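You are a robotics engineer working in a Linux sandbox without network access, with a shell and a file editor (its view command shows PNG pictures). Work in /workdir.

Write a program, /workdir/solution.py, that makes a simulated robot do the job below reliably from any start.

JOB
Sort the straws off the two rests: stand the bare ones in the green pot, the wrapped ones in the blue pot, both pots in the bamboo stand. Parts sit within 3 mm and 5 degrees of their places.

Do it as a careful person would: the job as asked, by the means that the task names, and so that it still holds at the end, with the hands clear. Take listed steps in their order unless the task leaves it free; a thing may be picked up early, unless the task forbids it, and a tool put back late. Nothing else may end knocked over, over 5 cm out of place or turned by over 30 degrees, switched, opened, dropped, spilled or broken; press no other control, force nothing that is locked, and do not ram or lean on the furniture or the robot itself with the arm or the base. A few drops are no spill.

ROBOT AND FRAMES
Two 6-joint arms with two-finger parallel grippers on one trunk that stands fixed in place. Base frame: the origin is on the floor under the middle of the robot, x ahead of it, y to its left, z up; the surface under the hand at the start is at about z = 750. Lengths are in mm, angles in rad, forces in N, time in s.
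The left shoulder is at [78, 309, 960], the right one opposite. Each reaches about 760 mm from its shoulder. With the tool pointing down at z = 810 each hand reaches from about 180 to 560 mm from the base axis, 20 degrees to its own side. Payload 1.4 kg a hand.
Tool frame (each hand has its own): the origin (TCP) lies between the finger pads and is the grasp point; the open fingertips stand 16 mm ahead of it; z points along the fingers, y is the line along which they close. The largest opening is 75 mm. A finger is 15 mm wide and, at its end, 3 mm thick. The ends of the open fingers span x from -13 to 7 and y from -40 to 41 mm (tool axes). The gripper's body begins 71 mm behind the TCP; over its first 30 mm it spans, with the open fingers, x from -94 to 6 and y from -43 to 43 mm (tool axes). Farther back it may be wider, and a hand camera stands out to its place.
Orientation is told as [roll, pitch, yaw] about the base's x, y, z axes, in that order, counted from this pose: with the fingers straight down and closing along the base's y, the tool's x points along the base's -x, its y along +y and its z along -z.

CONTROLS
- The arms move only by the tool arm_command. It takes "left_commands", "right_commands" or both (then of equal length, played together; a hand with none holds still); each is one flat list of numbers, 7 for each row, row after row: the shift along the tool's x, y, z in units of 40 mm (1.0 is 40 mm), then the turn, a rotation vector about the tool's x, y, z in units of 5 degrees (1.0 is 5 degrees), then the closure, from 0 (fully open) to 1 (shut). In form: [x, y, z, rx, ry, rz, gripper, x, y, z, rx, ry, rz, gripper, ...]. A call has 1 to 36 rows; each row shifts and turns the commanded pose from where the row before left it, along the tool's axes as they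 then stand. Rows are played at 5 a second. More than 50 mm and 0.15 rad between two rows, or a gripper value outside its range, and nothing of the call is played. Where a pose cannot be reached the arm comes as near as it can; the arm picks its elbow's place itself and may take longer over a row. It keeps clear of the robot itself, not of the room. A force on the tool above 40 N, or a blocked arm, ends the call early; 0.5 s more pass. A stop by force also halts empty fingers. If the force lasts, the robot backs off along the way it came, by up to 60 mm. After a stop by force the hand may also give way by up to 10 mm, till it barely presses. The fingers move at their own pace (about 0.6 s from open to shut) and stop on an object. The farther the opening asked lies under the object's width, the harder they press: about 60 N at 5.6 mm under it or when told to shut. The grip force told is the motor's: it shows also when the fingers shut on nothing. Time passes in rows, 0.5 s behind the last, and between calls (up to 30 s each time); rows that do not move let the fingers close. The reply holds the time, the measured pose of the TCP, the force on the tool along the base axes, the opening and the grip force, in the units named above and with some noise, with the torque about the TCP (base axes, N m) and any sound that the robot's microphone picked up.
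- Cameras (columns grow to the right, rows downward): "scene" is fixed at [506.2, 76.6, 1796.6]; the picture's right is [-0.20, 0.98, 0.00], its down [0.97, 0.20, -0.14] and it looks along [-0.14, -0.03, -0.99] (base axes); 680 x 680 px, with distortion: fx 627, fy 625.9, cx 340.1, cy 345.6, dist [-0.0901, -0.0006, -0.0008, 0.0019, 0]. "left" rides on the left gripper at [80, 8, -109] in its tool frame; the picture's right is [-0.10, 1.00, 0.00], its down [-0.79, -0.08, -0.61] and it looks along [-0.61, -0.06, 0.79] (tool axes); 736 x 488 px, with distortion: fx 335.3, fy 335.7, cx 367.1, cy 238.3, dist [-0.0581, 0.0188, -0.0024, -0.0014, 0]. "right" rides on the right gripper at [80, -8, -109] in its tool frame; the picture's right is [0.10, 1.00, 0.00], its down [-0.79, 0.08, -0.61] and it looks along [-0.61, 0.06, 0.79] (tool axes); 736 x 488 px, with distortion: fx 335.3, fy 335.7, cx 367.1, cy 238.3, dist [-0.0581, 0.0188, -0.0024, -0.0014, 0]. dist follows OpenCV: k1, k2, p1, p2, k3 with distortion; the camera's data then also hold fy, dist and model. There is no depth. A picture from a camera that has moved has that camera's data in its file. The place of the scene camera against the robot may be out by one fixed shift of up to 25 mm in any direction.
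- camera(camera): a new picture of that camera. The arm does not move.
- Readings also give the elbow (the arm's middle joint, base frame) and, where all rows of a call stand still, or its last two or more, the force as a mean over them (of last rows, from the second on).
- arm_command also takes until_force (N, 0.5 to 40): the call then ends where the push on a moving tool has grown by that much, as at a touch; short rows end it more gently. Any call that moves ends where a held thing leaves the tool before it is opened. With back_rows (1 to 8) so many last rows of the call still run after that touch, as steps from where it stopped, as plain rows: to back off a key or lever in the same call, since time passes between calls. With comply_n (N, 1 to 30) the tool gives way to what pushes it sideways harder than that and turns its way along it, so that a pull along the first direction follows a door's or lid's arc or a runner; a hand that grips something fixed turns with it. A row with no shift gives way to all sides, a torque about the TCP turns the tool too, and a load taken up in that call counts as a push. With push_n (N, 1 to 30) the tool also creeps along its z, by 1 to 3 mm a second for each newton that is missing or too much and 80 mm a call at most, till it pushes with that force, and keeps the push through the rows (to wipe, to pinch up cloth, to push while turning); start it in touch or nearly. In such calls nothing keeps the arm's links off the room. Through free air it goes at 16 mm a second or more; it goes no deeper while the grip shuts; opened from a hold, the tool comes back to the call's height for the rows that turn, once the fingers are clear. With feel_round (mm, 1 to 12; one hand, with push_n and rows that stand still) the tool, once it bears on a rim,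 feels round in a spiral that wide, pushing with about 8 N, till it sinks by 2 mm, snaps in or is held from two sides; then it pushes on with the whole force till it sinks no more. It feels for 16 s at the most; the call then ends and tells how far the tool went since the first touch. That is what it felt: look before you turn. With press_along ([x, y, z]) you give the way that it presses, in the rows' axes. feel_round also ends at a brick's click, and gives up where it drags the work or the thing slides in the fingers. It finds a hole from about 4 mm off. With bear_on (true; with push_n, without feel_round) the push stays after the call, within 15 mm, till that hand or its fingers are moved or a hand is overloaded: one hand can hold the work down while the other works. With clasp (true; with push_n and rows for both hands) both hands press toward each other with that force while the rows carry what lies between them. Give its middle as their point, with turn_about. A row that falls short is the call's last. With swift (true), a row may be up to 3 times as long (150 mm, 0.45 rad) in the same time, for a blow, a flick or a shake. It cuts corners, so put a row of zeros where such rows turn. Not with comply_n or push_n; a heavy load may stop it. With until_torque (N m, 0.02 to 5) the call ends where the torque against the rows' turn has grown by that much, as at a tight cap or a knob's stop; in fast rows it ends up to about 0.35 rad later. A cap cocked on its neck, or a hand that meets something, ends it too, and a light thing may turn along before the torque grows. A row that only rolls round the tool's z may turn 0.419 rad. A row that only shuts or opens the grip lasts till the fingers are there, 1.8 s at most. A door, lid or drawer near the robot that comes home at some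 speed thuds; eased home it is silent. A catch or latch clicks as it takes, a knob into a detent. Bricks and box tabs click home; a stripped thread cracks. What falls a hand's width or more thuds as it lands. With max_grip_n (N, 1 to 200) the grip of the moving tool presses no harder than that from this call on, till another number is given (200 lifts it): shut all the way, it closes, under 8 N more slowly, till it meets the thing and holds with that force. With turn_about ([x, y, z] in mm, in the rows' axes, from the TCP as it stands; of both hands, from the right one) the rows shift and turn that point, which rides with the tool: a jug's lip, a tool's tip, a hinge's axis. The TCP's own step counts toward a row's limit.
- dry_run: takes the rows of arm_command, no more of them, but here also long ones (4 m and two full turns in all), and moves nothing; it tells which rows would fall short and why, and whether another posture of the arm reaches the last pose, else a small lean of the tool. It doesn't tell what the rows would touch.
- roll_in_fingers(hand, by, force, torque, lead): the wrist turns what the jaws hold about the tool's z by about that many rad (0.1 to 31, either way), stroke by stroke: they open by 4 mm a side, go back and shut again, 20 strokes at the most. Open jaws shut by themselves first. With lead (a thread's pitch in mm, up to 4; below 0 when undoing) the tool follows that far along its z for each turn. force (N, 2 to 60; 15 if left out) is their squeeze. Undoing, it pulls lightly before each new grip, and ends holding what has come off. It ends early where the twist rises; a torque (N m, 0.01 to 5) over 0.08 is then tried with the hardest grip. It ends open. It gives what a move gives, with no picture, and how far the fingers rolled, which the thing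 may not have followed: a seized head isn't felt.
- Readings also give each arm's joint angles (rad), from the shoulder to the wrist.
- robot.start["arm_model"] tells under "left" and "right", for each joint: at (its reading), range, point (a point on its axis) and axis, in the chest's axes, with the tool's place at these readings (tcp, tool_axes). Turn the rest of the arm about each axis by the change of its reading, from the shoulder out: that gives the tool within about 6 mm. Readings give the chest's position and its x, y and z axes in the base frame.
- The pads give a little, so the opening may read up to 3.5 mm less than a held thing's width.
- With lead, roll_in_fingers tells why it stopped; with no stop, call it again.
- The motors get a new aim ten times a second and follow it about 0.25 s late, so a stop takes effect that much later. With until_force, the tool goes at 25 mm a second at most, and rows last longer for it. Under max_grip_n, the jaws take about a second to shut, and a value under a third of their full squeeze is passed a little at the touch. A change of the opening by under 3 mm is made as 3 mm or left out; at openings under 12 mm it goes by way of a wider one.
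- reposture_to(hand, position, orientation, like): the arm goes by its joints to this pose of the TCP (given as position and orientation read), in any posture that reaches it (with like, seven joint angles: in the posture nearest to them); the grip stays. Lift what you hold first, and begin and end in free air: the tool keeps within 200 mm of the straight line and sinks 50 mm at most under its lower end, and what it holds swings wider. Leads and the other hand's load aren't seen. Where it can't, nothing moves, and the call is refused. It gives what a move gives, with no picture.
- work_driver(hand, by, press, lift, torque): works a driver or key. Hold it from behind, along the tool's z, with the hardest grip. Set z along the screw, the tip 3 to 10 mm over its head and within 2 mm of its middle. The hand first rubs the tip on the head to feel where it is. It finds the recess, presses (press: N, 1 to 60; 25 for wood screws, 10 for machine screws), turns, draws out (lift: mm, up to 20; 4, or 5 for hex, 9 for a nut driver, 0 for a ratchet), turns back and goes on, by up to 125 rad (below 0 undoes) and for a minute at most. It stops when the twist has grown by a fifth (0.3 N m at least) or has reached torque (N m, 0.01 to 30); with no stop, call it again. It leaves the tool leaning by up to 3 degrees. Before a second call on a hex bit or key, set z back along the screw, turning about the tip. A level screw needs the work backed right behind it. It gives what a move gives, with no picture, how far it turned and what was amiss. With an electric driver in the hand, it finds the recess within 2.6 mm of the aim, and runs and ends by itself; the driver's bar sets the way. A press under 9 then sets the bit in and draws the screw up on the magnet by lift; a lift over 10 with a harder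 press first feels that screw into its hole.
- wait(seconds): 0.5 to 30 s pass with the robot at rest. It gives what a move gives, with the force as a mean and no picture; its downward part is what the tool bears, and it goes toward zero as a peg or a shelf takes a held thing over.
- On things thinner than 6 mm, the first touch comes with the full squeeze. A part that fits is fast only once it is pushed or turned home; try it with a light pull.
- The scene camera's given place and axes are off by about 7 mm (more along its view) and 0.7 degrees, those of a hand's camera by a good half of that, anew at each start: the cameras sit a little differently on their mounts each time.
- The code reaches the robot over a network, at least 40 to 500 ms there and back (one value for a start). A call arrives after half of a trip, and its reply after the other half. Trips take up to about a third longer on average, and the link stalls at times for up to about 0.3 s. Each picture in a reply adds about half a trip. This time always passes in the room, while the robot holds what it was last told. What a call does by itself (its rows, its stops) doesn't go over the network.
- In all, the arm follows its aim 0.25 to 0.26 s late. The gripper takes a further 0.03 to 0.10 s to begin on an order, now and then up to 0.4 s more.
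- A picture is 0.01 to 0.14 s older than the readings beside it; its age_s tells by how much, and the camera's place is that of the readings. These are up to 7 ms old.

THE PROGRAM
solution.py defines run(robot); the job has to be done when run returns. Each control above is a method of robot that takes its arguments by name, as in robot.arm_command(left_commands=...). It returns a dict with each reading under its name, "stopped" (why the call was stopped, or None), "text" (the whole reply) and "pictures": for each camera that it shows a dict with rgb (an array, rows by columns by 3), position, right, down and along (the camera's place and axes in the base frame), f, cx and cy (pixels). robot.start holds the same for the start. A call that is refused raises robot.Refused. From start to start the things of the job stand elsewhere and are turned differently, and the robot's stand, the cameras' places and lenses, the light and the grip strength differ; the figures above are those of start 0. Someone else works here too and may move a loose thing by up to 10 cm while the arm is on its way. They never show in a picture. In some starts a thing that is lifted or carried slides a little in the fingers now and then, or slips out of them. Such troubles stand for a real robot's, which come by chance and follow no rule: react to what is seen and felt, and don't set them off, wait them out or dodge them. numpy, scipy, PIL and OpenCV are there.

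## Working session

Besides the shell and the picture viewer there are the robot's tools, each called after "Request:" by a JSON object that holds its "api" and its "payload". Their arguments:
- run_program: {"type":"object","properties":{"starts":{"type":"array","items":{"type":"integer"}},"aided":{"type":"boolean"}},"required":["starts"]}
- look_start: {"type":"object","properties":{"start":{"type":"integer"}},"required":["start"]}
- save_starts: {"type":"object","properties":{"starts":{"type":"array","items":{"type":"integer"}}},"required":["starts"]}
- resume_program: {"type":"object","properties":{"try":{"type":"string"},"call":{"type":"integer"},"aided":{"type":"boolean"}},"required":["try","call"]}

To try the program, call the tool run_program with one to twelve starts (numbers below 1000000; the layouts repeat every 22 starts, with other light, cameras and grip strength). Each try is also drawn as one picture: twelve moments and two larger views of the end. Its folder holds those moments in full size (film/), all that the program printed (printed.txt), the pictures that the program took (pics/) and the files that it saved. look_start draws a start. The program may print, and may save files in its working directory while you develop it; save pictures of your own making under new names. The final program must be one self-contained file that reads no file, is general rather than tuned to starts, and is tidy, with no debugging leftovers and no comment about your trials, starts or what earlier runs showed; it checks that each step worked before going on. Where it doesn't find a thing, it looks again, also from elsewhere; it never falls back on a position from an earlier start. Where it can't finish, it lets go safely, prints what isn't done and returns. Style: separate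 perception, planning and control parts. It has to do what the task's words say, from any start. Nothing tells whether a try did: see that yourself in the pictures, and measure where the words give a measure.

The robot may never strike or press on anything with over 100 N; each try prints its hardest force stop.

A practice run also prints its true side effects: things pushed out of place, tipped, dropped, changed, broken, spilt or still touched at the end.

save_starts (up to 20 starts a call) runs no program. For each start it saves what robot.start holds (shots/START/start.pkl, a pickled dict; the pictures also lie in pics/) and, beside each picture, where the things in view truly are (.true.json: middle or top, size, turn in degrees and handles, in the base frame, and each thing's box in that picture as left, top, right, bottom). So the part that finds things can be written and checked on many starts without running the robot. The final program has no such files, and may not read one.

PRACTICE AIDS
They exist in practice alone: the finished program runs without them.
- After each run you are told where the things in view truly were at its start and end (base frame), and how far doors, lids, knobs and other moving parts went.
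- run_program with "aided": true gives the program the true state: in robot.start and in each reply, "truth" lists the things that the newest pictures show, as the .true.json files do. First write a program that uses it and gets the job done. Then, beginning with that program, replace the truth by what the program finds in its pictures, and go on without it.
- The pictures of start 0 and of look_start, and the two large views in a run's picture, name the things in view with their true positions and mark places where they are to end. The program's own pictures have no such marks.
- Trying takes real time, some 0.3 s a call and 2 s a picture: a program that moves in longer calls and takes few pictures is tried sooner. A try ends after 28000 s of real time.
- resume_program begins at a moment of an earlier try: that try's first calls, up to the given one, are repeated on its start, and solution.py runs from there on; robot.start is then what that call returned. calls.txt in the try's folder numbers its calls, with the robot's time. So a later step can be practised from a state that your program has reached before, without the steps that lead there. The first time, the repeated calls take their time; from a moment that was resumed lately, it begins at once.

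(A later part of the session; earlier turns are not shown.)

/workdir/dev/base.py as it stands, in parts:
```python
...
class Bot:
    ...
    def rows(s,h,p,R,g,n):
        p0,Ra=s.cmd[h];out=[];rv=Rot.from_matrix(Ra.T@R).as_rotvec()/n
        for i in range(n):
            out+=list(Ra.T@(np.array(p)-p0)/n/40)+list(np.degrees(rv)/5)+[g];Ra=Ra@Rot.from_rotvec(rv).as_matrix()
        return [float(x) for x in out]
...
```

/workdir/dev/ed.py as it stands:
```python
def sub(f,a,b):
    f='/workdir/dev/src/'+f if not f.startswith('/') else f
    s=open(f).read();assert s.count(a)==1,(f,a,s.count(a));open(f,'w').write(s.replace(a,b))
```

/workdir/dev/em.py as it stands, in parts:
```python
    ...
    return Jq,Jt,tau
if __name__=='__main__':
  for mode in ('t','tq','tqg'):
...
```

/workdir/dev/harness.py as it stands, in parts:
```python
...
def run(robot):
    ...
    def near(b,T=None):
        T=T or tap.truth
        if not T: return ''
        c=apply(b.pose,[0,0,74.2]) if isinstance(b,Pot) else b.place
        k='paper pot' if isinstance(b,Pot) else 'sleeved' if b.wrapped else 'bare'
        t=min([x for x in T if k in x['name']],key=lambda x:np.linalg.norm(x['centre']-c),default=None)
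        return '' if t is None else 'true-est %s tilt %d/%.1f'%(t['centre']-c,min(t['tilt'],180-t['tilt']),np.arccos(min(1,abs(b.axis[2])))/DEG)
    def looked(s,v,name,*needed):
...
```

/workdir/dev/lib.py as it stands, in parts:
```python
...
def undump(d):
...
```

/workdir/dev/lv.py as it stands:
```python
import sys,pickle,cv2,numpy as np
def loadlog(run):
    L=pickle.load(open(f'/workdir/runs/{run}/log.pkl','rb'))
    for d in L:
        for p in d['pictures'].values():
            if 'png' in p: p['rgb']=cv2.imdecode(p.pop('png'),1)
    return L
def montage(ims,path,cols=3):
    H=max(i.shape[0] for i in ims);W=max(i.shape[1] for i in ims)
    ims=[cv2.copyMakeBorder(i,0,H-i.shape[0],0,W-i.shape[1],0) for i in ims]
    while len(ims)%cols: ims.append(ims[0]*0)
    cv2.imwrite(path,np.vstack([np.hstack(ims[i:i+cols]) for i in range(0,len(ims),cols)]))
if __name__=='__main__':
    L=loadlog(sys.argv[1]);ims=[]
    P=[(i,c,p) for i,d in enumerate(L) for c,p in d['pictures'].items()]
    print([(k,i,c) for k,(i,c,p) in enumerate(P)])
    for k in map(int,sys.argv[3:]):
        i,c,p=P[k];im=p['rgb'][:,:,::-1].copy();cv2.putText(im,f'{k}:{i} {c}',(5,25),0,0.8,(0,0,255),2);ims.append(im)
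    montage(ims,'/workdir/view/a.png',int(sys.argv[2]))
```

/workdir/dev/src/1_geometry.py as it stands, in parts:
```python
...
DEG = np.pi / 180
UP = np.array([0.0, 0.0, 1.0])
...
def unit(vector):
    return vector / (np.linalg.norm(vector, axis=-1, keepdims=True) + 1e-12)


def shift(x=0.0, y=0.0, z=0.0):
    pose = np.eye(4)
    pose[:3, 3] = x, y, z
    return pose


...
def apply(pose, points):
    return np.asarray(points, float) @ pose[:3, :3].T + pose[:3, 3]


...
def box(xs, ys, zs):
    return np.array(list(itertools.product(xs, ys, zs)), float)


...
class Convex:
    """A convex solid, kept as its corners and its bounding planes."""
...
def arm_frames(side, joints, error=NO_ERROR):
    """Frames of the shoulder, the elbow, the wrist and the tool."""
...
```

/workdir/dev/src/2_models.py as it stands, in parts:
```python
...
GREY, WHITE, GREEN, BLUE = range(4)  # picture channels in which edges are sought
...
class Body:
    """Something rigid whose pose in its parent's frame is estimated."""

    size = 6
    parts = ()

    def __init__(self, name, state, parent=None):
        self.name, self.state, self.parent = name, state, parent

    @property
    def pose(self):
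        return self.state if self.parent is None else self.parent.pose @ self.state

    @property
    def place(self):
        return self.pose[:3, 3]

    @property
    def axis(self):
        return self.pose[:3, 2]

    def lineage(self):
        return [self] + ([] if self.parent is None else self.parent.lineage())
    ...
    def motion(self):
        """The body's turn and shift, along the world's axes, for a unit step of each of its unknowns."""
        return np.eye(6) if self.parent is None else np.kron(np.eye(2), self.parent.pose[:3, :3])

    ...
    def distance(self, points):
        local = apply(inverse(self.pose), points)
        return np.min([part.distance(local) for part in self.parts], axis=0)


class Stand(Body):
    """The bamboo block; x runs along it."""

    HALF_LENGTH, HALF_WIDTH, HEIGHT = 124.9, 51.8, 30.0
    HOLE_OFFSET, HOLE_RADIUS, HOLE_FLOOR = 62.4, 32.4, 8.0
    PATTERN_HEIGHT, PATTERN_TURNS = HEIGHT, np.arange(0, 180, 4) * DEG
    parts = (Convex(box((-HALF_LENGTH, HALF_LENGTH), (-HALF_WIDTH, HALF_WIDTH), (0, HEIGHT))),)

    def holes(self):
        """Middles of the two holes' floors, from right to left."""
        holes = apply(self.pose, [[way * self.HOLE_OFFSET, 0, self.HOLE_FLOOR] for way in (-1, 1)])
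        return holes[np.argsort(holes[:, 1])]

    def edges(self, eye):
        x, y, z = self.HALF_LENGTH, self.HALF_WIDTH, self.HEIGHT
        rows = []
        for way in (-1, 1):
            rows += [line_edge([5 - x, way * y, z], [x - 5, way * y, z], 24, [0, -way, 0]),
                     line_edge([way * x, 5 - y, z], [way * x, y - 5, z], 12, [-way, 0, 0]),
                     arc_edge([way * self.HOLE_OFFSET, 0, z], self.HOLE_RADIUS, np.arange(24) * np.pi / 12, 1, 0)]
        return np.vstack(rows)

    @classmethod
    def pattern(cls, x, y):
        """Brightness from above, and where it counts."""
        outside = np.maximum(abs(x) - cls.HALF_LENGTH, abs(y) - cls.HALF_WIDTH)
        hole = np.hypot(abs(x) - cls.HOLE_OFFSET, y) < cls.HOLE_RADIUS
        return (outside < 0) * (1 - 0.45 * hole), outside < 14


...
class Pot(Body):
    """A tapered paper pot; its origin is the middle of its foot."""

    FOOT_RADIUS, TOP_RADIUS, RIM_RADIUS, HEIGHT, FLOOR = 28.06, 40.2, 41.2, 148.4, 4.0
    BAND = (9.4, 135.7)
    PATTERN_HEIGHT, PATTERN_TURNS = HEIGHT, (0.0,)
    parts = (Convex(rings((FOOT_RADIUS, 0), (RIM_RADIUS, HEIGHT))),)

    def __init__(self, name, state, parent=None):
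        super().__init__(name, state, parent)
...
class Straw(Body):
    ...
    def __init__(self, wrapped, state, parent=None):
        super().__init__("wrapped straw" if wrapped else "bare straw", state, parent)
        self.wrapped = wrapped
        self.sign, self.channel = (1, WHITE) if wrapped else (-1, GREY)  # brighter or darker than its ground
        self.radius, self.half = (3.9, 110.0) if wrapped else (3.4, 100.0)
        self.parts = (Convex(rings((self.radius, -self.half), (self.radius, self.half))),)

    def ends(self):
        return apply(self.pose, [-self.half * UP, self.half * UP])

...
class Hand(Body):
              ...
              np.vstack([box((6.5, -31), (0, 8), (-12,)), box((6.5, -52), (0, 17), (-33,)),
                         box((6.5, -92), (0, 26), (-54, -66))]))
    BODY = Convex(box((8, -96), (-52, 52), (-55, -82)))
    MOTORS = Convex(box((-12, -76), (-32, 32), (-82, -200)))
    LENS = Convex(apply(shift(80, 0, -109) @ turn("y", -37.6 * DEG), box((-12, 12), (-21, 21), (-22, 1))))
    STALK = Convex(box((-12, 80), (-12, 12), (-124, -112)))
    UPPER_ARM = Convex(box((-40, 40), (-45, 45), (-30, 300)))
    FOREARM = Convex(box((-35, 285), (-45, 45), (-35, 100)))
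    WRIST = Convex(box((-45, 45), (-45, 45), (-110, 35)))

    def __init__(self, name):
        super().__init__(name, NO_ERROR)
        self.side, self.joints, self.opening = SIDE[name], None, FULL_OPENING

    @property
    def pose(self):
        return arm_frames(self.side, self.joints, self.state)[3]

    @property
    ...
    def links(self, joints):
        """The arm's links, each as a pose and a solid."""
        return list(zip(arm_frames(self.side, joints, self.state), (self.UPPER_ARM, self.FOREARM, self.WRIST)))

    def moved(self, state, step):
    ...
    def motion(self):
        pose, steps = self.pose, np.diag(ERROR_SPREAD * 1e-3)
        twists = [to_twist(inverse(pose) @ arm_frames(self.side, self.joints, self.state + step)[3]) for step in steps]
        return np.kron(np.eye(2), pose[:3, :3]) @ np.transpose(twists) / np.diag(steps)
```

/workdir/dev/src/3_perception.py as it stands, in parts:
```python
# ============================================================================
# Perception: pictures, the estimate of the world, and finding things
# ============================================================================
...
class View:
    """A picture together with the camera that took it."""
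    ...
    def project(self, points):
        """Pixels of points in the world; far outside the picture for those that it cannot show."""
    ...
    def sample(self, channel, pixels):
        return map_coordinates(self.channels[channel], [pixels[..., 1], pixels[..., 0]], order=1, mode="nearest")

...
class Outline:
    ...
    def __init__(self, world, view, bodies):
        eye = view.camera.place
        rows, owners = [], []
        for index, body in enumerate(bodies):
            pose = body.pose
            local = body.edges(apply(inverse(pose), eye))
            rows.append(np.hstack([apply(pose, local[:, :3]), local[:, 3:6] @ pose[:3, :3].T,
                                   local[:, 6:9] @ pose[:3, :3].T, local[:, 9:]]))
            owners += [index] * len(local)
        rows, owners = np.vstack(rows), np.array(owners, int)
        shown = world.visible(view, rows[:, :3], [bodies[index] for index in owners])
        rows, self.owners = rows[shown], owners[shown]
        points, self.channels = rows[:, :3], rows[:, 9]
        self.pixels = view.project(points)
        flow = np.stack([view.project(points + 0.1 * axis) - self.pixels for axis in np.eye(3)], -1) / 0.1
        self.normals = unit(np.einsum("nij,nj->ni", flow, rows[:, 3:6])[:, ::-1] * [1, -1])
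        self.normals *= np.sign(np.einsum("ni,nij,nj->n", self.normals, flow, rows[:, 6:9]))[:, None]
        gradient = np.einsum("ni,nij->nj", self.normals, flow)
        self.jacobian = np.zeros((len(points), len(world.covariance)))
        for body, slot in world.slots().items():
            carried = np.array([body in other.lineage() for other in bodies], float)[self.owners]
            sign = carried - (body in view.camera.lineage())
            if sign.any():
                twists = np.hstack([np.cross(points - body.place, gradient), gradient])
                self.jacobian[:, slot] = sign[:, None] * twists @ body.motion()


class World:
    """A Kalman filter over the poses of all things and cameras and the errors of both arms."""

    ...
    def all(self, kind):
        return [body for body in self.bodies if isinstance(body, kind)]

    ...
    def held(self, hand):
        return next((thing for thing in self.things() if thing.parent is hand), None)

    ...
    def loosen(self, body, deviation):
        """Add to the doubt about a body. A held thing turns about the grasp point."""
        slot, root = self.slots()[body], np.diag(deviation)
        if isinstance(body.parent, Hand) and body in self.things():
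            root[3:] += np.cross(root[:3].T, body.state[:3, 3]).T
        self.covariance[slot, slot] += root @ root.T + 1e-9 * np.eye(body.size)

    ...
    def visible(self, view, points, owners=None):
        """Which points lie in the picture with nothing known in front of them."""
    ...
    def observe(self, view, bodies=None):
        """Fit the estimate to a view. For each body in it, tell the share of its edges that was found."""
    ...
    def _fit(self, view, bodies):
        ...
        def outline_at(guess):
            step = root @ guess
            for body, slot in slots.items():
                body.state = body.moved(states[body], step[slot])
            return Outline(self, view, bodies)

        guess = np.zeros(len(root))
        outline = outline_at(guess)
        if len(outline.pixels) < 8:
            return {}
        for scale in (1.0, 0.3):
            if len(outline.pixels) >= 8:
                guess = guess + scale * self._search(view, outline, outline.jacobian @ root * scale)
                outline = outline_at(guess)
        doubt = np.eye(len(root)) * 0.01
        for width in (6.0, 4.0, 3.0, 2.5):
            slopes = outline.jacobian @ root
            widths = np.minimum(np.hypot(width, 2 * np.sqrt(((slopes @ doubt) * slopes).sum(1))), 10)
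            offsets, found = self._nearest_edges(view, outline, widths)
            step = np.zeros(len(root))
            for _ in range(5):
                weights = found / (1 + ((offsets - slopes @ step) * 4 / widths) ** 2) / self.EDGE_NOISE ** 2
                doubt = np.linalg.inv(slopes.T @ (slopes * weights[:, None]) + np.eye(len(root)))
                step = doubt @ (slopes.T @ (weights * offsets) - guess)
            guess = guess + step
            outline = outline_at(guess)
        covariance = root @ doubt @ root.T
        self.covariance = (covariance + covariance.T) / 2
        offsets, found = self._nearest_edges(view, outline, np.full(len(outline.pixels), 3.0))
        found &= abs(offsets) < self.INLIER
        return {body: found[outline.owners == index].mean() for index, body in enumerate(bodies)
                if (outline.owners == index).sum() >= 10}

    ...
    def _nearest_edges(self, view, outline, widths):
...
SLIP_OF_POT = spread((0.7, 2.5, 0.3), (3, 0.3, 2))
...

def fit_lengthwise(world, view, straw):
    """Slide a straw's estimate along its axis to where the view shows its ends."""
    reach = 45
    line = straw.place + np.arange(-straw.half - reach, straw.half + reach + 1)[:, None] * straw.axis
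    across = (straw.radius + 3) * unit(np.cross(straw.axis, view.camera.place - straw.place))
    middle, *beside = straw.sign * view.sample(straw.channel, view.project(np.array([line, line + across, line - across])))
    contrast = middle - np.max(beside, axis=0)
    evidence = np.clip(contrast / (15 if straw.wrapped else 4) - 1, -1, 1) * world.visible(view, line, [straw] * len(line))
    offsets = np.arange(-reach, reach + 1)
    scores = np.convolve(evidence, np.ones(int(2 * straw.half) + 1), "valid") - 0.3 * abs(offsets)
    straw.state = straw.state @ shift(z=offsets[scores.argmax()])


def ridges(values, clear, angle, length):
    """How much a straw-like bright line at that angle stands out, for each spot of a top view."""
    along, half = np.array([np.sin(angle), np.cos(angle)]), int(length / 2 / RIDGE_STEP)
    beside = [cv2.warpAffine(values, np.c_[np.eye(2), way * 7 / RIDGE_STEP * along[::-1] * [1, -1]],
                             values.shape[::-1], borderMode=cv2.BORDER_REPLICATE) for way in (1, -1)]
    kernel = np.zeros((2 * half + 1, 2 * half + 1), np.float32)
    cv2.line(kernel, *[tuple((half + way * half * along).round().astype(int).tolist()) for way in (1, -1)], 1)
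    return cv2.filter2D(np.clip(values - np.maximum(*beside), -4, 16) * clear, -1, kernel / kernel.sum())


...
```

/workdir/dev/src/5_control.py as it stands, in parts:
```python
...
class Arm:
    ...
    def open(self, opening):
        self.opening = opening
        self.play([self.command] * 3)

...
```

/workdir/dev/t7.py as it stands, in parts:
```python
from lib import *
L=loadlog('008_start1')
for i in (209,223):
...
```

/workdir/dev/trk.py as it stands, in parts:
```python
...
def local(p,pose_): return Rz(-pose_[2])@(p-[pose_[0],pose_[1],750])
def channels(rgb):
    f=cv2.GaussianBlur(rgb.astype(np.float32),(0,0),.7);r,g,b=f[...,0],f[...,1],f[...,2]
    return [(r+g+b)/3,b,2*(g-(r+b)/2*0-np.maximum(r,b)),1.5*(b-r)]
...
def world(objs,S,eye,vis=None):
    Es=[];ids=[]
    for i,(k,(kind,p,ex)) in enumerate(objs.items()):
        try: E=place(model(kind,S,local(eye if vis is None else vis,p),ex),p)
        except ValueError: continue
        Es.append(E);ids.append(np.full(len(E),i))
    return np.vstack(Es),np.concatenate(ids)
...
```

View /workdir/view/a.png

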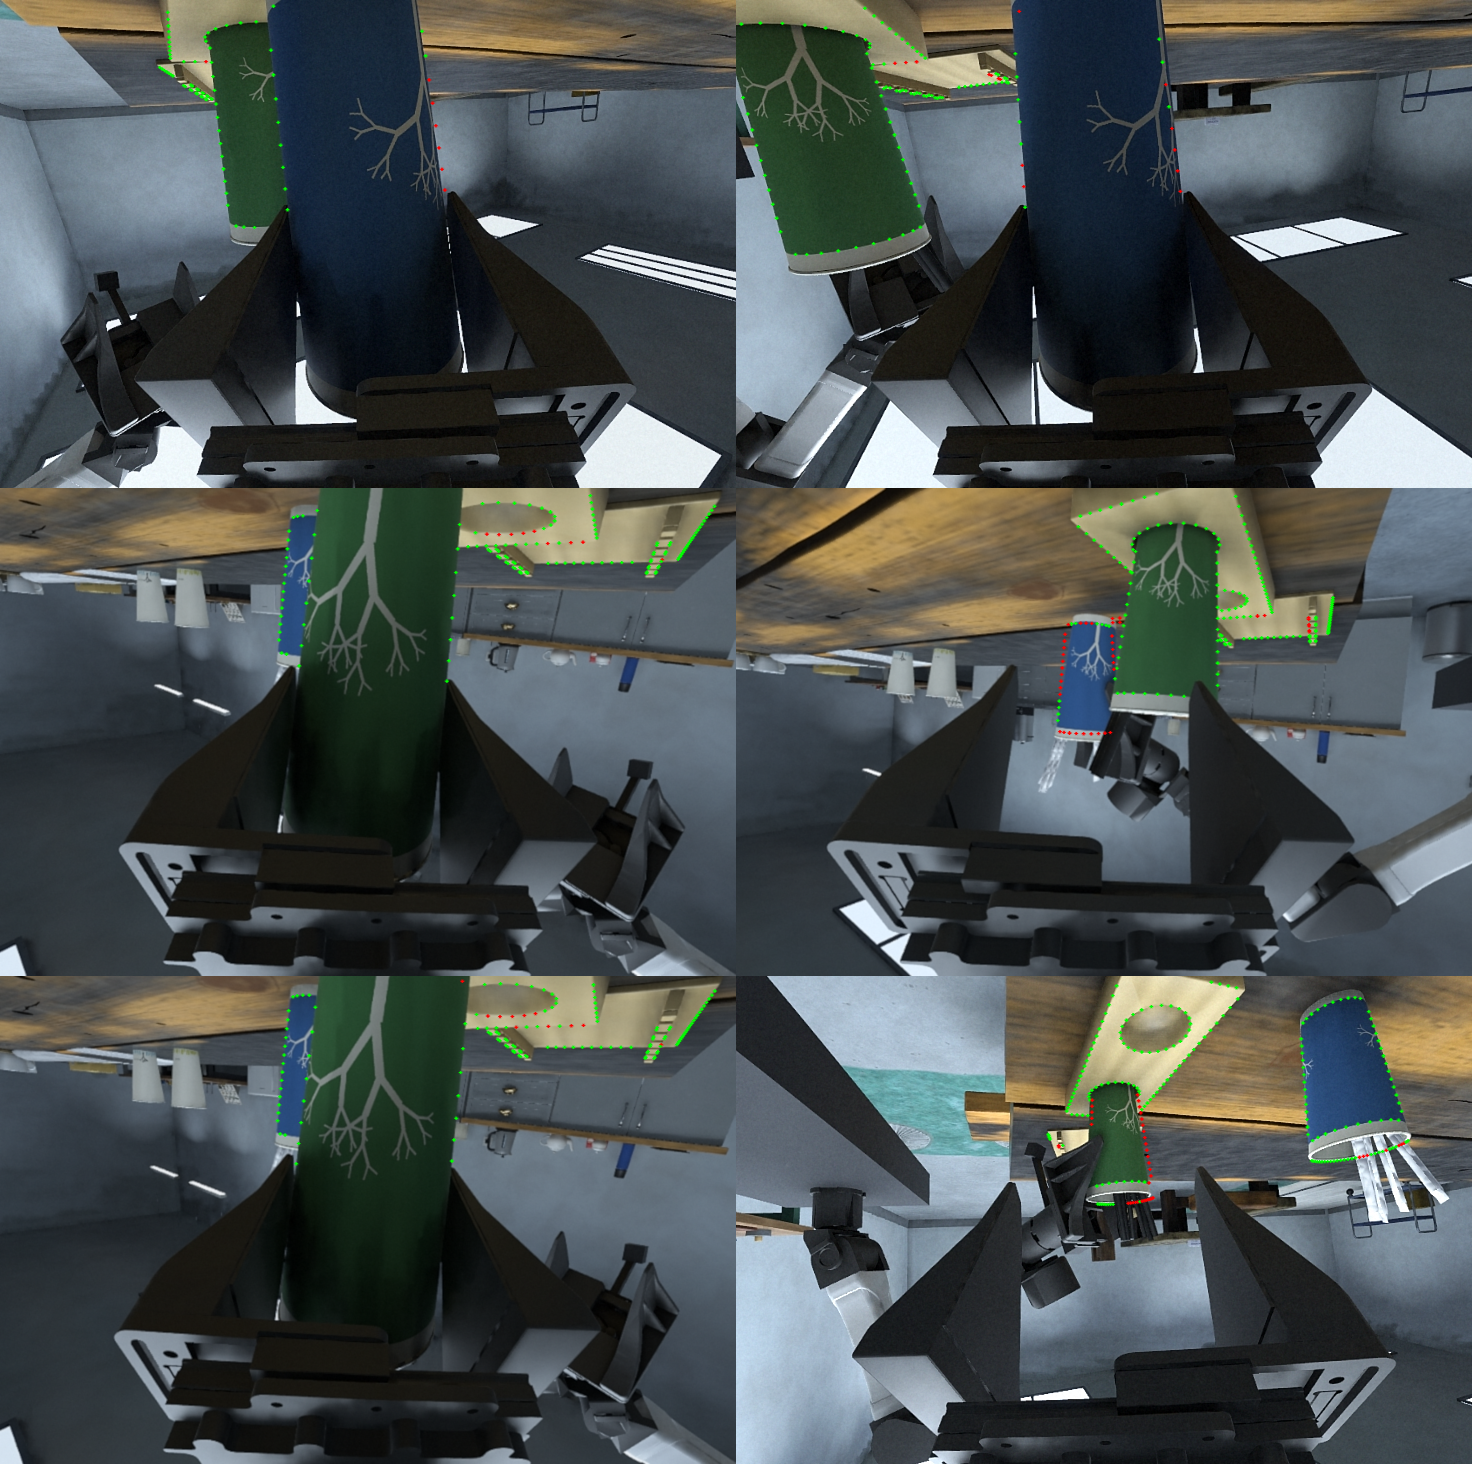

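```bash
cd /workdir/dev; cp -r src src_v1; cat > e.py <<'E'
from ed import sub
f='src/2_models.py'
sub(f,'''    size = 6
    parts = ()
''','''    size = 6
    parts = ()
    slack = 0.1  # how much thicker or thinner than its model it may look
''')
sub(f,'''    @classmethod
    def radius(cls, height):''','''    @property
    def slack(self):
        return 0.3 if self.parent is None else 1.5

    @classmethod
    def radius(cls, height):''')
sub(f,'''        self.radius, self.half = (3.9, 110.0) if wrapped else (3.4, 100.0)
''','''        self.radius, self.half, self.slack = (3.9, 110.0, 0.6) if wrapped else (3.4, 100.0, 0.3)
''')
sub(f,'''    WRIST = Convex(box((-45, 45), (-45, 45), (-110, 35)))
''','''    WRIST = Convex(box((-45, 45), (-45, 45), (-110, 35)))
    WRIST_MOTOR = Convex(box((30, 92), (-31, 31), (-105, -43)))
''')
sub(f,'''        return list(zip(arm_frames(self.side, joints, self.state), (self.UPPER_ARM, self.FOREARM, self.WRIST)))
''','''        shoulder, elbow, wrist, _ = arm_frames(self.side, joints, self.state)
        return [(shoulder, self.UPPER_ARM), (elbow, self.FOREARM), (wrist, self.WRIST), (wrist, self.WRIST_MOTOR)]
''')
f='src/3_perception.py'
sub(f,'''                                   local[:, 6:9] @ pose[:3, :3].T, local[:, 9:]]))''','''                                   local[:, 6:9] @ pose[:3, :3].T, local[:, 9:], local[:, 2:3]]))''')
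sub(f,'''                self.jacobian[:, slot] = sign[:, None] * twists @ body.motion()
''','''                self.jacobian[:, slot] = sign[:, None] * twists @ body.motion()
        # Each body may look thicker or thinner than its model, more so toward one end.
        swell = np.eye(len(bodies))[self.owners] * [body.slack for body in bodies] * np.linalg.norm(gradient, axis=1)[:, None]
        self.swell = np.hstack([swell, swell * rows[:, 10:] / 80])
''')
sub(f,'''        doubt = np.eye(len(root)) * 0.01
        for width in (6.0, 4.0, 3.0, 2.5):
            slopes = outline.jacobian @ root
            widths = np.minimum(np.hypot(width, 2 * np.sqrt(((slopes @ doubt) * slopes).sum(1))), 10)
            offsets, found = self._nearest_edges(view, outline, widths)
            step = np.zeros(len(root))
            for _ in range(5):
                weights = found / (1 + ((offsets - slopes @ step) * 4 / widths) ** 2) / self.EDGE_NOISE ** 2
                doubt = np.linalg.inv(slopes.T @ (slopes * weights[:, None]) + np.eye(len(root)))
                step = doubt @ (slopes.T @ (weights * offsets) - guess)
            guess = guess + step
            outline = outline_at(guess)
        covariance = root @ doubt @ root.T
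''','''        swelling = np.zeros(2 * len(bodies))
        doubt = np.diag(np.r_[np.full(len(root), 0.01), swelling + 0.3])
        for width in (6.0, 4.0, 3.0, 2.5):
            slopes = np.hstack([outline.jacobian @ root, outline.swell])
            widths = np.minimum(np.hypot(width, 2 * np.sqrt(((slopes @ doubt) * slopes).sum(1))), 10)
            offsets, found = self._nearest_edges(view, outline, widths)
            step = np.zeros(len(doubt))
            for _ in range(5):
                weights = found / (1 + ((offsets - slopes @ step) * 4 / widths) ** 2) / self.EDGE_NOISE ** 2
                doubt = np.linalg.inv(slopes.T @ (slopes * weights[:, None]) + np.eye(len(doubt)))
                step = doubt @ (slopes.T @ (weights * offsets) - np.r_[guess, swelling])
            guess, swelling = guess + step[:len(root)], swelling + step[len(root):]
            outline = outline_at(guess)
            outline.pixels += outline.normals * (outline.swell @ swelling)[:, None]
        covariance = root @ doubt[:len(root), :len(root)] @ root.T
''')
E
python e.py; cat > t9.py <<'E'
from lib import *
import re
def near(b,T):
    c=apply(b.pose,[0,0,74.2]) if isinstance(b,Pot) else b.place
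    k='paper pot' if isinstance(b,Pot) else 'sleeved' if b.wrapped else 'bare' if isinstance(b,Straw) else ''
    t=min([x for x in T if k in x['name']],key=lambda x:np.linalg.norm(x['centre']-c))
    return np.array(t['centre'])-c,min(t['tilt'],180-t['tilt']),np.arccos(min(1,abs(b.axis[2])))/DEG
def fix(w):
    for b in w.all(Straw): b.slack=0.6 if b.wrapped else 0.3
    return w
def replay(L,pairs,order):
    w=fix(undump(L[pairs[0]]['world']));pot=next(p for p in w.all(Pot) if p.parent)
    for n,i in enumerate(pairs):
        w2=undump(L[i]['world'])
        for k in w.hands: w.hands[k].joints=w2.hands[k].joints;w.hands[k].opening=w2.hands[k].opening
        if n: w.loosen(pot,SLIP_OF_POT/4)
        sh=[]
        for j in order:
            c,p=next(iter(L[i+j]['pictures'].items()));sh.append(w.observe(View(p,w.cameras[c])).get(pot,-1))
        st=w.all(Stand)[0];T=L[i+1]['truth']+L[i]['truth'];e,t,te=near(pot,T)
        print('   ',i,order,np.array(sh),'err',e-np.r_[OFF(pot.place),0],'tilt %d/%.1f'%(t,te))
if __name__=='__main__':
  L=loadlog('008_start1');OFF=lambda p:np.array([-5,6.2+(p[0]-450)*0.0085])
  for pairs in ([273,280,285],[308,313,317],[340,344,347],[386,390],[428,433],[471,476]):
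    for order in ((0,1),(1,0)): replay(L,pairs,order)
    print()
E
python t9.py
```

```text
    273 (0, 1) [1.   0.75] err [-0.22 -1.71 -0.9 ] tilt 1/0.9
    280 (0, 1) [1.   0.75] err [-0.27 -1.51 -1.  ] tilt 1/0.3
    285 (0, 1) [0.94 0.6 ] err [-0.31 -2.29 -1.08] tilt 1/0.3
    273 (1, 0) [0.75 0.56] err [ 0.41 -1.32 -1.38] tilt 1/0.8
    280 (1, 0) [0.84 0.5 ] err [ 0.39 -1.09 -1.3 ] tilt 1/0.9
    285 (1, 0) [0.87 0.47] err [ 0.99 -1.25 -0.44] tilt 1/0.7

    308 (0, 1) [0.94 0.42] err [-1.6  -3.33 -4.8 ] tilt 1/0.9
    313 (0, 1) [1.  0.5] err [-0.96 -3.7  -1.33] tilt 0/0.9
    317 (0, 1) [1.   0.37] err [-2.08 -3.85 -2.27] tilt 1/0.6
    308 (1, 0) [0.77 0.47] err [ 1.03 -1.27 -0.23] tilt 1/0.7
    313 (1, 0) [0.82 0.47] err [ 1.72 -1.33 -0.83] tilt 0/0.5
    317 (1, 0) [0.78 0.53] err [ 0.74 -1.37 -1.62] tilt 1/1.0

    340 (0, 1) [0.65 0.82] err [-0.84  0.64 -0.17] tilt 2/1.6
    344 (0, 1) [0.5  0.93] err [-1.26 -0.97  0.12] tilt 0/0.2
    347 (0, 1) [0.53 0.97] err [-0.78 -0.87 -0.48] tilt 0/0.1
    340 (1, 0) [0.86 0.56] err [-0.37 -0.73 -0.03] tilt 2/1.2
    344 (1, 0) [0.93 0.5 ] err [-0.72 -2.1  -0.32] tilt 0/0.6
    347 (1, 0) [0.97 0.53] err [-0.44 -1.93 -0.77] tilt 0/0.6

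    386 (0, 1) [0.53 0.36] err [-0.5   2.97 -1.96] tilt 0/5.8
    390 (0, 1) [0.56 0.35] err [-0.2   5.18 -0.87] tilt 6/0.8
    386 (1, 0) [0.97 0.33] err [-0.08 -1.55  1.02] tilt 0/0.5
    390 (1, 0) [0.82 0.33] err [-0.02 -0.47 -0.73] tilt 6/5.8

    428 (0, 1) [0.53 0.45] err [0.56 2.45 0.42] tilt 0/5.3
    433 (0, 1) [0.53 0.33] err [-0.19  1.8   1.35] tilt 6/0.6
    428 (1, 0) [1.   0.31] err [ 0.17 -1.55  0.11] tilt 0/0.5
    433 (1, 0) [1.   0.41] err [-0.28 -2.15 -0.11] tilt 6/5.3

    471 (0, 1) [0.53 0.82] err [-0.99  0.53  0.58] tilt 0/2.8
    476 (0, 1) [0.65 0.61] err [-0.8   0.64 -0.76] tilt 3/0.6
    471 (1, 0) [1.   0.17] err [-0.16 -1.6   1.06] tilt 0/0.5
    476 (1, 0) [1.   0.33] err [-0.52 -0.81 -0.96] tilt 3/3.2
Traceback (most recent call last):
  File "/workdir/dev/e.py", line 3, in <module>
    sub(f,'''    size = 6
    ~~~^^^^^^^^^^^^^^^^^^
  File "/workdir/dev/ed.py", line 3, in sub
    s=open(f).read();assert s.count(a)==1,(f,a,s.count(a));open(f,'w').write(s.replace(a,b))
      ~~~~^^^
FileNotFoundError: [Errno 2] No such file or directory: '/workdir/dev/src/src/2_models.py'
```

```bash
cd /workdir/dev; cat ed.py; sed -i "s#f='src/#f='#" e.py; python e.py; python t9.py
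```

```text
def sub(f,a,b):
    f='/workdir/dev/src/'+f if not f.startswith('/') else f
    s=open(f).read();assert s.count(a)==1,(f,a,s.count(a));open(f,'w').write(s.replace(a,b))
    273 (0, 1) [0.94 0.77] err [ 0.43 -0.52 -0.92] tilt 1/0.9
    280 (0, 1) [0.94 0.86] err [ 0.51 -0.11 -0.65] tilt 1/1.0
    285 (0, 1) [0.93 0.87] err [ 0.79 -0.29 -0.71] tilt 1/0.6
    273 (1, 0) [0.75 1.  ] err [ 0.7  -0.12 -0.81] tilt 1/0.9
    280 (1, 0) [0.86 0.94] err [ 0.4  -0.23 -1.01] tilt 1/0.9
    285 (1, 0) [0.87 0.94] err [ 0.86 -0.21 -0.54] tilt 1/0.8

    308 (0, 1) [0.94 0.77] err [ 0.3  -0.66 -0.23] tilt 1/0.8
    313 (0, 1) [1.   0.84] err [ 1.18 -0.46 -0.61] tilt 0/0.6
    317 (0, 1) [1.   0.84] err [ 0.58  0.04 -1.19] tilt 1/0.9
    308 (1, 0) [0.76 0.94] err [ 0.46 -0.41 -0.13] tilt 1/0.8
    313 (1, 0) [0.82 1.  ] err [ 1.25 -0.32 -0.51] tilt 0/0.6
    317 (1, 0) [0.84 1.  ] err [ 0.33 -0.19 -1.34] tilt 1/1.1

    340 (0, 1) [0.71 0.82] err [ 0.36  1.5  -0.74] tilt 2/1.1
    344 (0, 1) [0.72 0.91] err [-0.13 -0.29  0.74] tilt 0/0.6
    347 (0, 1) [0.65 0.97] err [ 0.31  0.03 -0.23] tilt 0/0.7
    340 (1, 0) [0.86 0.61] err [ 0.75  0.52 -0.44] tilt 2/1.1
    344 (1, 0) [0.91 0.72] err [ 0.27 -1.14  0.57] tilt 0/0.6
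    347 (1, 0) [0.97 0.65] err [ 0.49  0.08 -0.28] tilt 0/0.8

    386 (0, 1) [0.56 0.97] err [-0.2  -0.73 -0.07] tilt 0/1.1
    390 (0, 1) [0.62 1.  ] err [0.46 1.03 0.17] tilt 6/4.7
    386 (1, 0) [0.97 0.5 ] err [ 0.04 -1.21  0.96] tilt 0/0.8
    390 (1, 0) [1.   0.69] err [0.51 1.37 0.08] tilt 6/4.6

    428 (0, 1) [0.59 1.  ] err [0.82 0.1  0.24] tilt 0/1.2
    433 (0, 1) [0.65 1.  ] err [-0.2  -1.04  0.2 ] tilt 6/4.7
    428 (1, 0) [1.   0.41] err [ 0.31 -0.82  0.36] tilt 0/0.4
    433 (1, 0) [1.   0.65] err [-0.66 -2.35 -0.42] tilt 6/5.3

    471 (0, 1) [0.53 1.  ] err [-0.61 -0.5   0.5 ] tilt 0/0.8
    476 (0, 1) [0.65 1.  ] err [-0.17 -0.13 -0.43] tilt 3/2.7
    471 (1, 0) [1.   0.65] err [-0.44 -1.28  1.18] tilt 0/0.7
    476 (1, 0) [1.   0.65] err [-0.19 -0.17 -0.37] tilt 3/2.6
```

```bash
cd /workdir/dev; cat > e.py <<'E'
from ed import sub
f='3_perception.py'
s=open('src/'+f).read();a=s.index('def fit_lengthwise');b=s.index('def ridges')
open('src/'+f,'w').write(s[:a]+'''def fit_lengthwise(world, view, straw, reach):
    """Slide a straw's estimate along its axis to where the view shows its ends."""
    along = np.arange(-straw.half - reach, straw.half + reach + 1)
    line = straw.place + along[:, None] * straw.axis
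    across = (straw.radius + 3) * unit(np.cross(straw.axis, view.camera.place - straw.place))
    middle, *beside = straw.sign * view.sample(straw.channel, view.project(np.array([line, line + across, line - across])))
    shown = world.visible(view, line, [straw] * len(line))
    core = shown & (abs(along) < straw.half - reach)
    if core.sum() < 20:
        return
    # Where the ground is as dark or as bright as the straw, the view tells nothing.
    ground = np.max(beside, axis=0)
    expected = np.median(middle[core]) - ground
    weights = np.clip(expected / straw.contrast - 1, 0, 1) * shown
    evidence = weights * np.clip(4 * (middle - ground) / np.maximum(expected, 1) - 1, -1, 1)
    offsets = np.arange(-reach, reach + 1)
    scores = np.convolve(evidence, np.ones(int(2 * straw.half) + 1), "valid") - 0.25 * abs(offsets)
    straw.state = straw.state @ shift(z=offsets[scores.argmax()])


'''+s[b:])
sub('2_models.py','''        self.sign, self.channel = (1, WHITE) if wrapped else (-1, GREY)  # brighter or darker than its ground
''','''        # It is brighter or darker than its ground, and can be told from it at some least contrast.
        self.sign, self.channel, self.contrast = (1, WHITE, 25) if wrapped else (-1, GREY, 8)
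''')
E
python e.py; cat > t10.py <<'E'
from t9 import *
def fix(w):
    for b in w.all(Straw): b.slack=0.6 if b.wrapped else 0.3;b.contrast=25 if b.wrapped else 8
    return w
def view(L,i,w):
    c,p=next(iter(L[i]['pictures'].items()));return View(p,w.cameras[c])
for run,off in (('008_start1',(-5.3,7,0)),('008_start11',(2.6,1,0))):
    L=loadlog(run);txt=open(f'/workdir/runs/{run}/dev.txt').read().split('\n')
    for k,l in enumerate(txt[:110]):
        m=re.match(r'\s+(\d+) (left|right) rest=\S+ (bare|wrapped)_straw=',l)
        if m:
            i=int(m[1]);w=fix(undump(L[i]['world']));v=view(L,i,w);w.observe(v);h=w.hands[m[2]]
            st=min(w.all(Straw),key=lambda s:s.distance(h.place[None]-65*UP)[0]);e0=near(st,L[i]['truth'])[0]-off
            fit_lengthwise(w,v,st,20);e1=near(st,L[i]['truth'])[0]-off
            print(i,st.name,'rest: %.1f -> %.1f'%(e0@st.axis,e1@st.axis))
        m=re.match(r'\s+(\d+) (left|right) \*(bare|wrapped)_straw=',l)
        if m:
            i=int(m[1]);w=fix(undump(L[i]['world']));st=w.held(w.hands[m[2]]);out=[]
            for j in (0,1):
                v=view(L,i+j,w);sh=w.observe(v).get(st,-1);T=L[i]['truth']+L[i+1]['truth'];e,t,te=near(st,T);out.append('%.2f %s %d/%.1f'%(sh,e-off,t,te))
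            fit_lengthwise(w,v,st,55);print('     ',i,'held',*out,'-> %.1f'%near(st,T)[0][2],sep=' | ')
    del L
E
python t10.py
```

```text
36 bare straw rest: -2.7 -> -2.7
      | 43 | held | 0.95 [ 3.52 -1.16 25.13] 0/1.9 | -1.00 [ 0.48  0.55 24.69] 0/0.5 | -> 24.7
49 bare straw rest: -10.7 -> -10.7
      | 56 | held | 1.00 [ 3.52 -0.37 16.49] 0/2.6 | 0.90 [ 0.58  1.54 16.05] 0/0.2 | -> 1.0
62 bare straw rest: 3.7 -> 3.7
      | 69 | held | 1.00 [ 4.81 -0.87 31.1 ] 0/3.6 | 0.70 [ 0.47  1.96 30.53] 0/0.5 | -> 0.5
75 bare straw rest: -7.1 -> -7.1
      | 83 | held | 1.00 [ 3.49 -1.05 21.39] 1/3.7 | 0.90 [ 0.13  1.14 20.98] 1/0.8 | -> -0.0
90 bare straw rest: -5.0 -> -5.0
      | 97 | held | 0.89 [ 1.53  0.06 18.05] 6/7.1 | 1.00 [ 3.02  0.54 17.78] 6/6.6 | -> 15.8
103 bare straw rest: 5.1 -> 5.1
      | 110 | held | 0.80 [ 5.21  1.72 28.82] 7/9.3 | 0.83 [ 4.41  1.23 28.69] 7/7.9 | -> 28.7
      | 113 | held | 0.81 [-0.19  0.72 -4.41] 6/6.9 | 0.93 [ 0.3   0.88 -4.56] 6/6.2 | -> 38.2
119 bare straw rest: -3.6 -> -3.6
      | 130 | held | 0.80 [ 0.75  2.18 22.09] 6/7.3 | 0.92 [ 1.41  2.49 21.95] 6/6.8 | -> 19.0
155 wrapped straw rest: 9.5 -> 1.5
      | 162 | held | 0.76 [ 0.34 -1.16 -2.98] 3/1.7 | 0.80 [ 0.91 -0.57 -2.97] 3/2.7 | -> -1.0
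168 wrapped straw rest: 6.3 -> 2.3
      | 175 | held | 0.90 [-3.04 -0.78  0.78] 7/5.8 | -1.00 [-1.12  0.71  0.64] 7/7.1 | -> -0.4
181 wrapped straw rest: 10.5 -> 3.5
      | 188 | held | 0.41 [-0.25 -1.01  0.02] 1/0.4 | 0.80 [ 0.41 -0.56  0.05] 1/0.6 | -> -0.9
195 wrapped straw rest: 2.1 -> -2.9
      | 203 | held | 0.95 [-1.48  1.63 -1.58] 7/7.0 | -1.00 [-1.66  1.66 -1.58] 7/6.8 | -> -1.6
209 wrapped straw rest: -3.9 -> -2.9
236 wrapped straw rest: -2.5 -> -1.5
      | 243 | held | 0.95 [-0.82  2.25 -3.46] 7/7.0 | -1.00 [-0.63  2.26 -3.47] 7/7.1 | -> -3.5
68 bare straw rest: -8.9 -> -8.9
      | 75 | held | 1.00 [ 5.48 -1.99 37.23] 1/3.8 | 0.79 [-0.79  0.12 36.64] 1/0.9 | -> -0.4
      | 78 | held | 0.95 [-0.02 -2.09 -1.56] 0/1.7 | 1.00 [-1.34 -1.63 -1.71] 0/0.4 | -> -0.7
84 bare straw rest: -0.9 -> -0.9
      | 91 | held | 0.95 [ 5.52 -3.22 44.52] 0/3.3 | 0.71 [-0.83 -1.1  44.  ] 0/0.9 | -> 4.0
      | 94 | held | 1.00 [ 0.2  -1.19 -0.42] 1/2.1 | 1.00 [-0.83 -0.86 -0.6 ] 1/0.5 | -> -0.6
100 bare straw rest: 5.6 -> 5.6
      | 107 | held | 0.77 [ 1.74 -1.96 51.27] 1/2.0 | 0.75 [-0.21 -0.76 51.16] 1/0.6 | -> 8.2
      | 110 | held | 0.82 [-1.53 -1.08  5.08] 1/1.1 | 1.00 [-1.61 -1.07  5.02] 1/0.5 | -> 1.0
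116 bare straw rest: -5.4 -> -5.4
      | 128 | held | 1.00 [ 6.13 -3.42 41.83] 1/3.8 | 0.79 [-0.82 -1.13 41.31] 1/1.0 | -> 2.3
      | 131 | held | 1.00 [-0.14 -1.28 -3.52] 1/2.1 | 1.00 [-1.14 -0.97 -3.69] 1/0.5 | -> -0.7
138 bare straw rest: 2.7 -> 2.7
      | 145 | held | 0.77 [ 2.21 -2.79 46.27] 0/0.9 | 0.83 [ 2.08 -2.83 46.27] 0/0.6 | -> 40.3
      | 148 | held | 0.80 [0.   0.98 6.58] 1/0.9 | 0.92 [-0.48  0.72  6.57] 1/0.4 | -> 2.6
```

```bash
cd /workdir/dev; cat > t11.py <<'E'
from t9 import *
import lib
def fix(w):
    for b in w.all(Straw): b.slack=0.6 if b.wrapped else 0.3;b.contrast=25 if b.wrapped else 8
    return w
V={'old':lambda r,g,b:1.5*(b-r),'k1.5':lambda r,g,b:1.5*(b-1.5*r),'k1.5clip':lambda r,g,b:1.5*np.maximum(b-1.5*r,-15),'norm':lambda r,g,b:150*(b-r)/(b+r+30),'k1.3':lambda r,g,b:1.5*(b-1.3*r)}
for run,n in (('008_start1',480),('008_start11',150)):
    L=loadlog(run);R={k:[] for k in V}
    idx=[i for i in range(33,n) if L[i]['pictures'] and 'scene' not in L[i]['pictures']]
    held=[i for i in idx if any(k=='Pot' and v['colour']==BLUE and v['parent'] is not None for k,v in L[i]['world']['bodies'])]
    for i in idx[::4]+held:
        for k,f in V.items():
            w=fix(undump(L[i]['world']));c,p=next(iter(L[i]['pictures'].items()));v=View(p,w.cameras[c]);v.channels=v.channels[:3]+(f(*np.moveaxis(v.rgb,-1,0)),)
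            pot=next(p for p in w.all(Pot) if p.colour==BLUE);s=w.observe(v).get(pot)
            if s is None: break
            R[k].append((s,pot.parent is v.camera.parent))
    for k,r in R.items():
        r=np.array(r);print(run,k,len(r),'other %.3f min %.2f'%(r[r[:,1]==0,0].mean(),r[r[:,1]==0,0].min()),'own',r[r[:,1]==1,0])
    del L
E
python t11.py
```

```text
008_start1 old 41 other 0.872 min 0.56 own [0.71 0.53 0.53 0.56 0.59 0.59 0.59 0.53 0.59]
008_start1 k1.5 41 other 0.855 min 0.56 own [0.88 0.94 0.81 0.67 0.68 0.82 0.76 0.88 0.94]
008_start1 k1.5clip 41 other 0.832 min 0.56 own [0.62 0.65 0.5  0.61 0.82 0.76 0.76 0.94 0.88]
008_start1 norm 41 other 0.856 min 0.56 own [0.71 0.76 0.62 0.59 0.76 0.76 0.65 0.82 0.88]
008_start1 k1.3 41 other 0.862 min 0.56 own [0.81 0.82 0.75 0.71 0.68 0.88 0.76 0.88 0.94]
008_start11 old 6 other 1.000 min 1.00 own []
008_start11 k1.5 6 other 0.990 min 0.94 own []
008_start11 k1.5clip 6 other 0.967 min 0.83 own []
008_start11 norm 6 other 0.981 min 0.94 own []
008_start11 k1.3 6 other 0.995 min 0.97 own []
```

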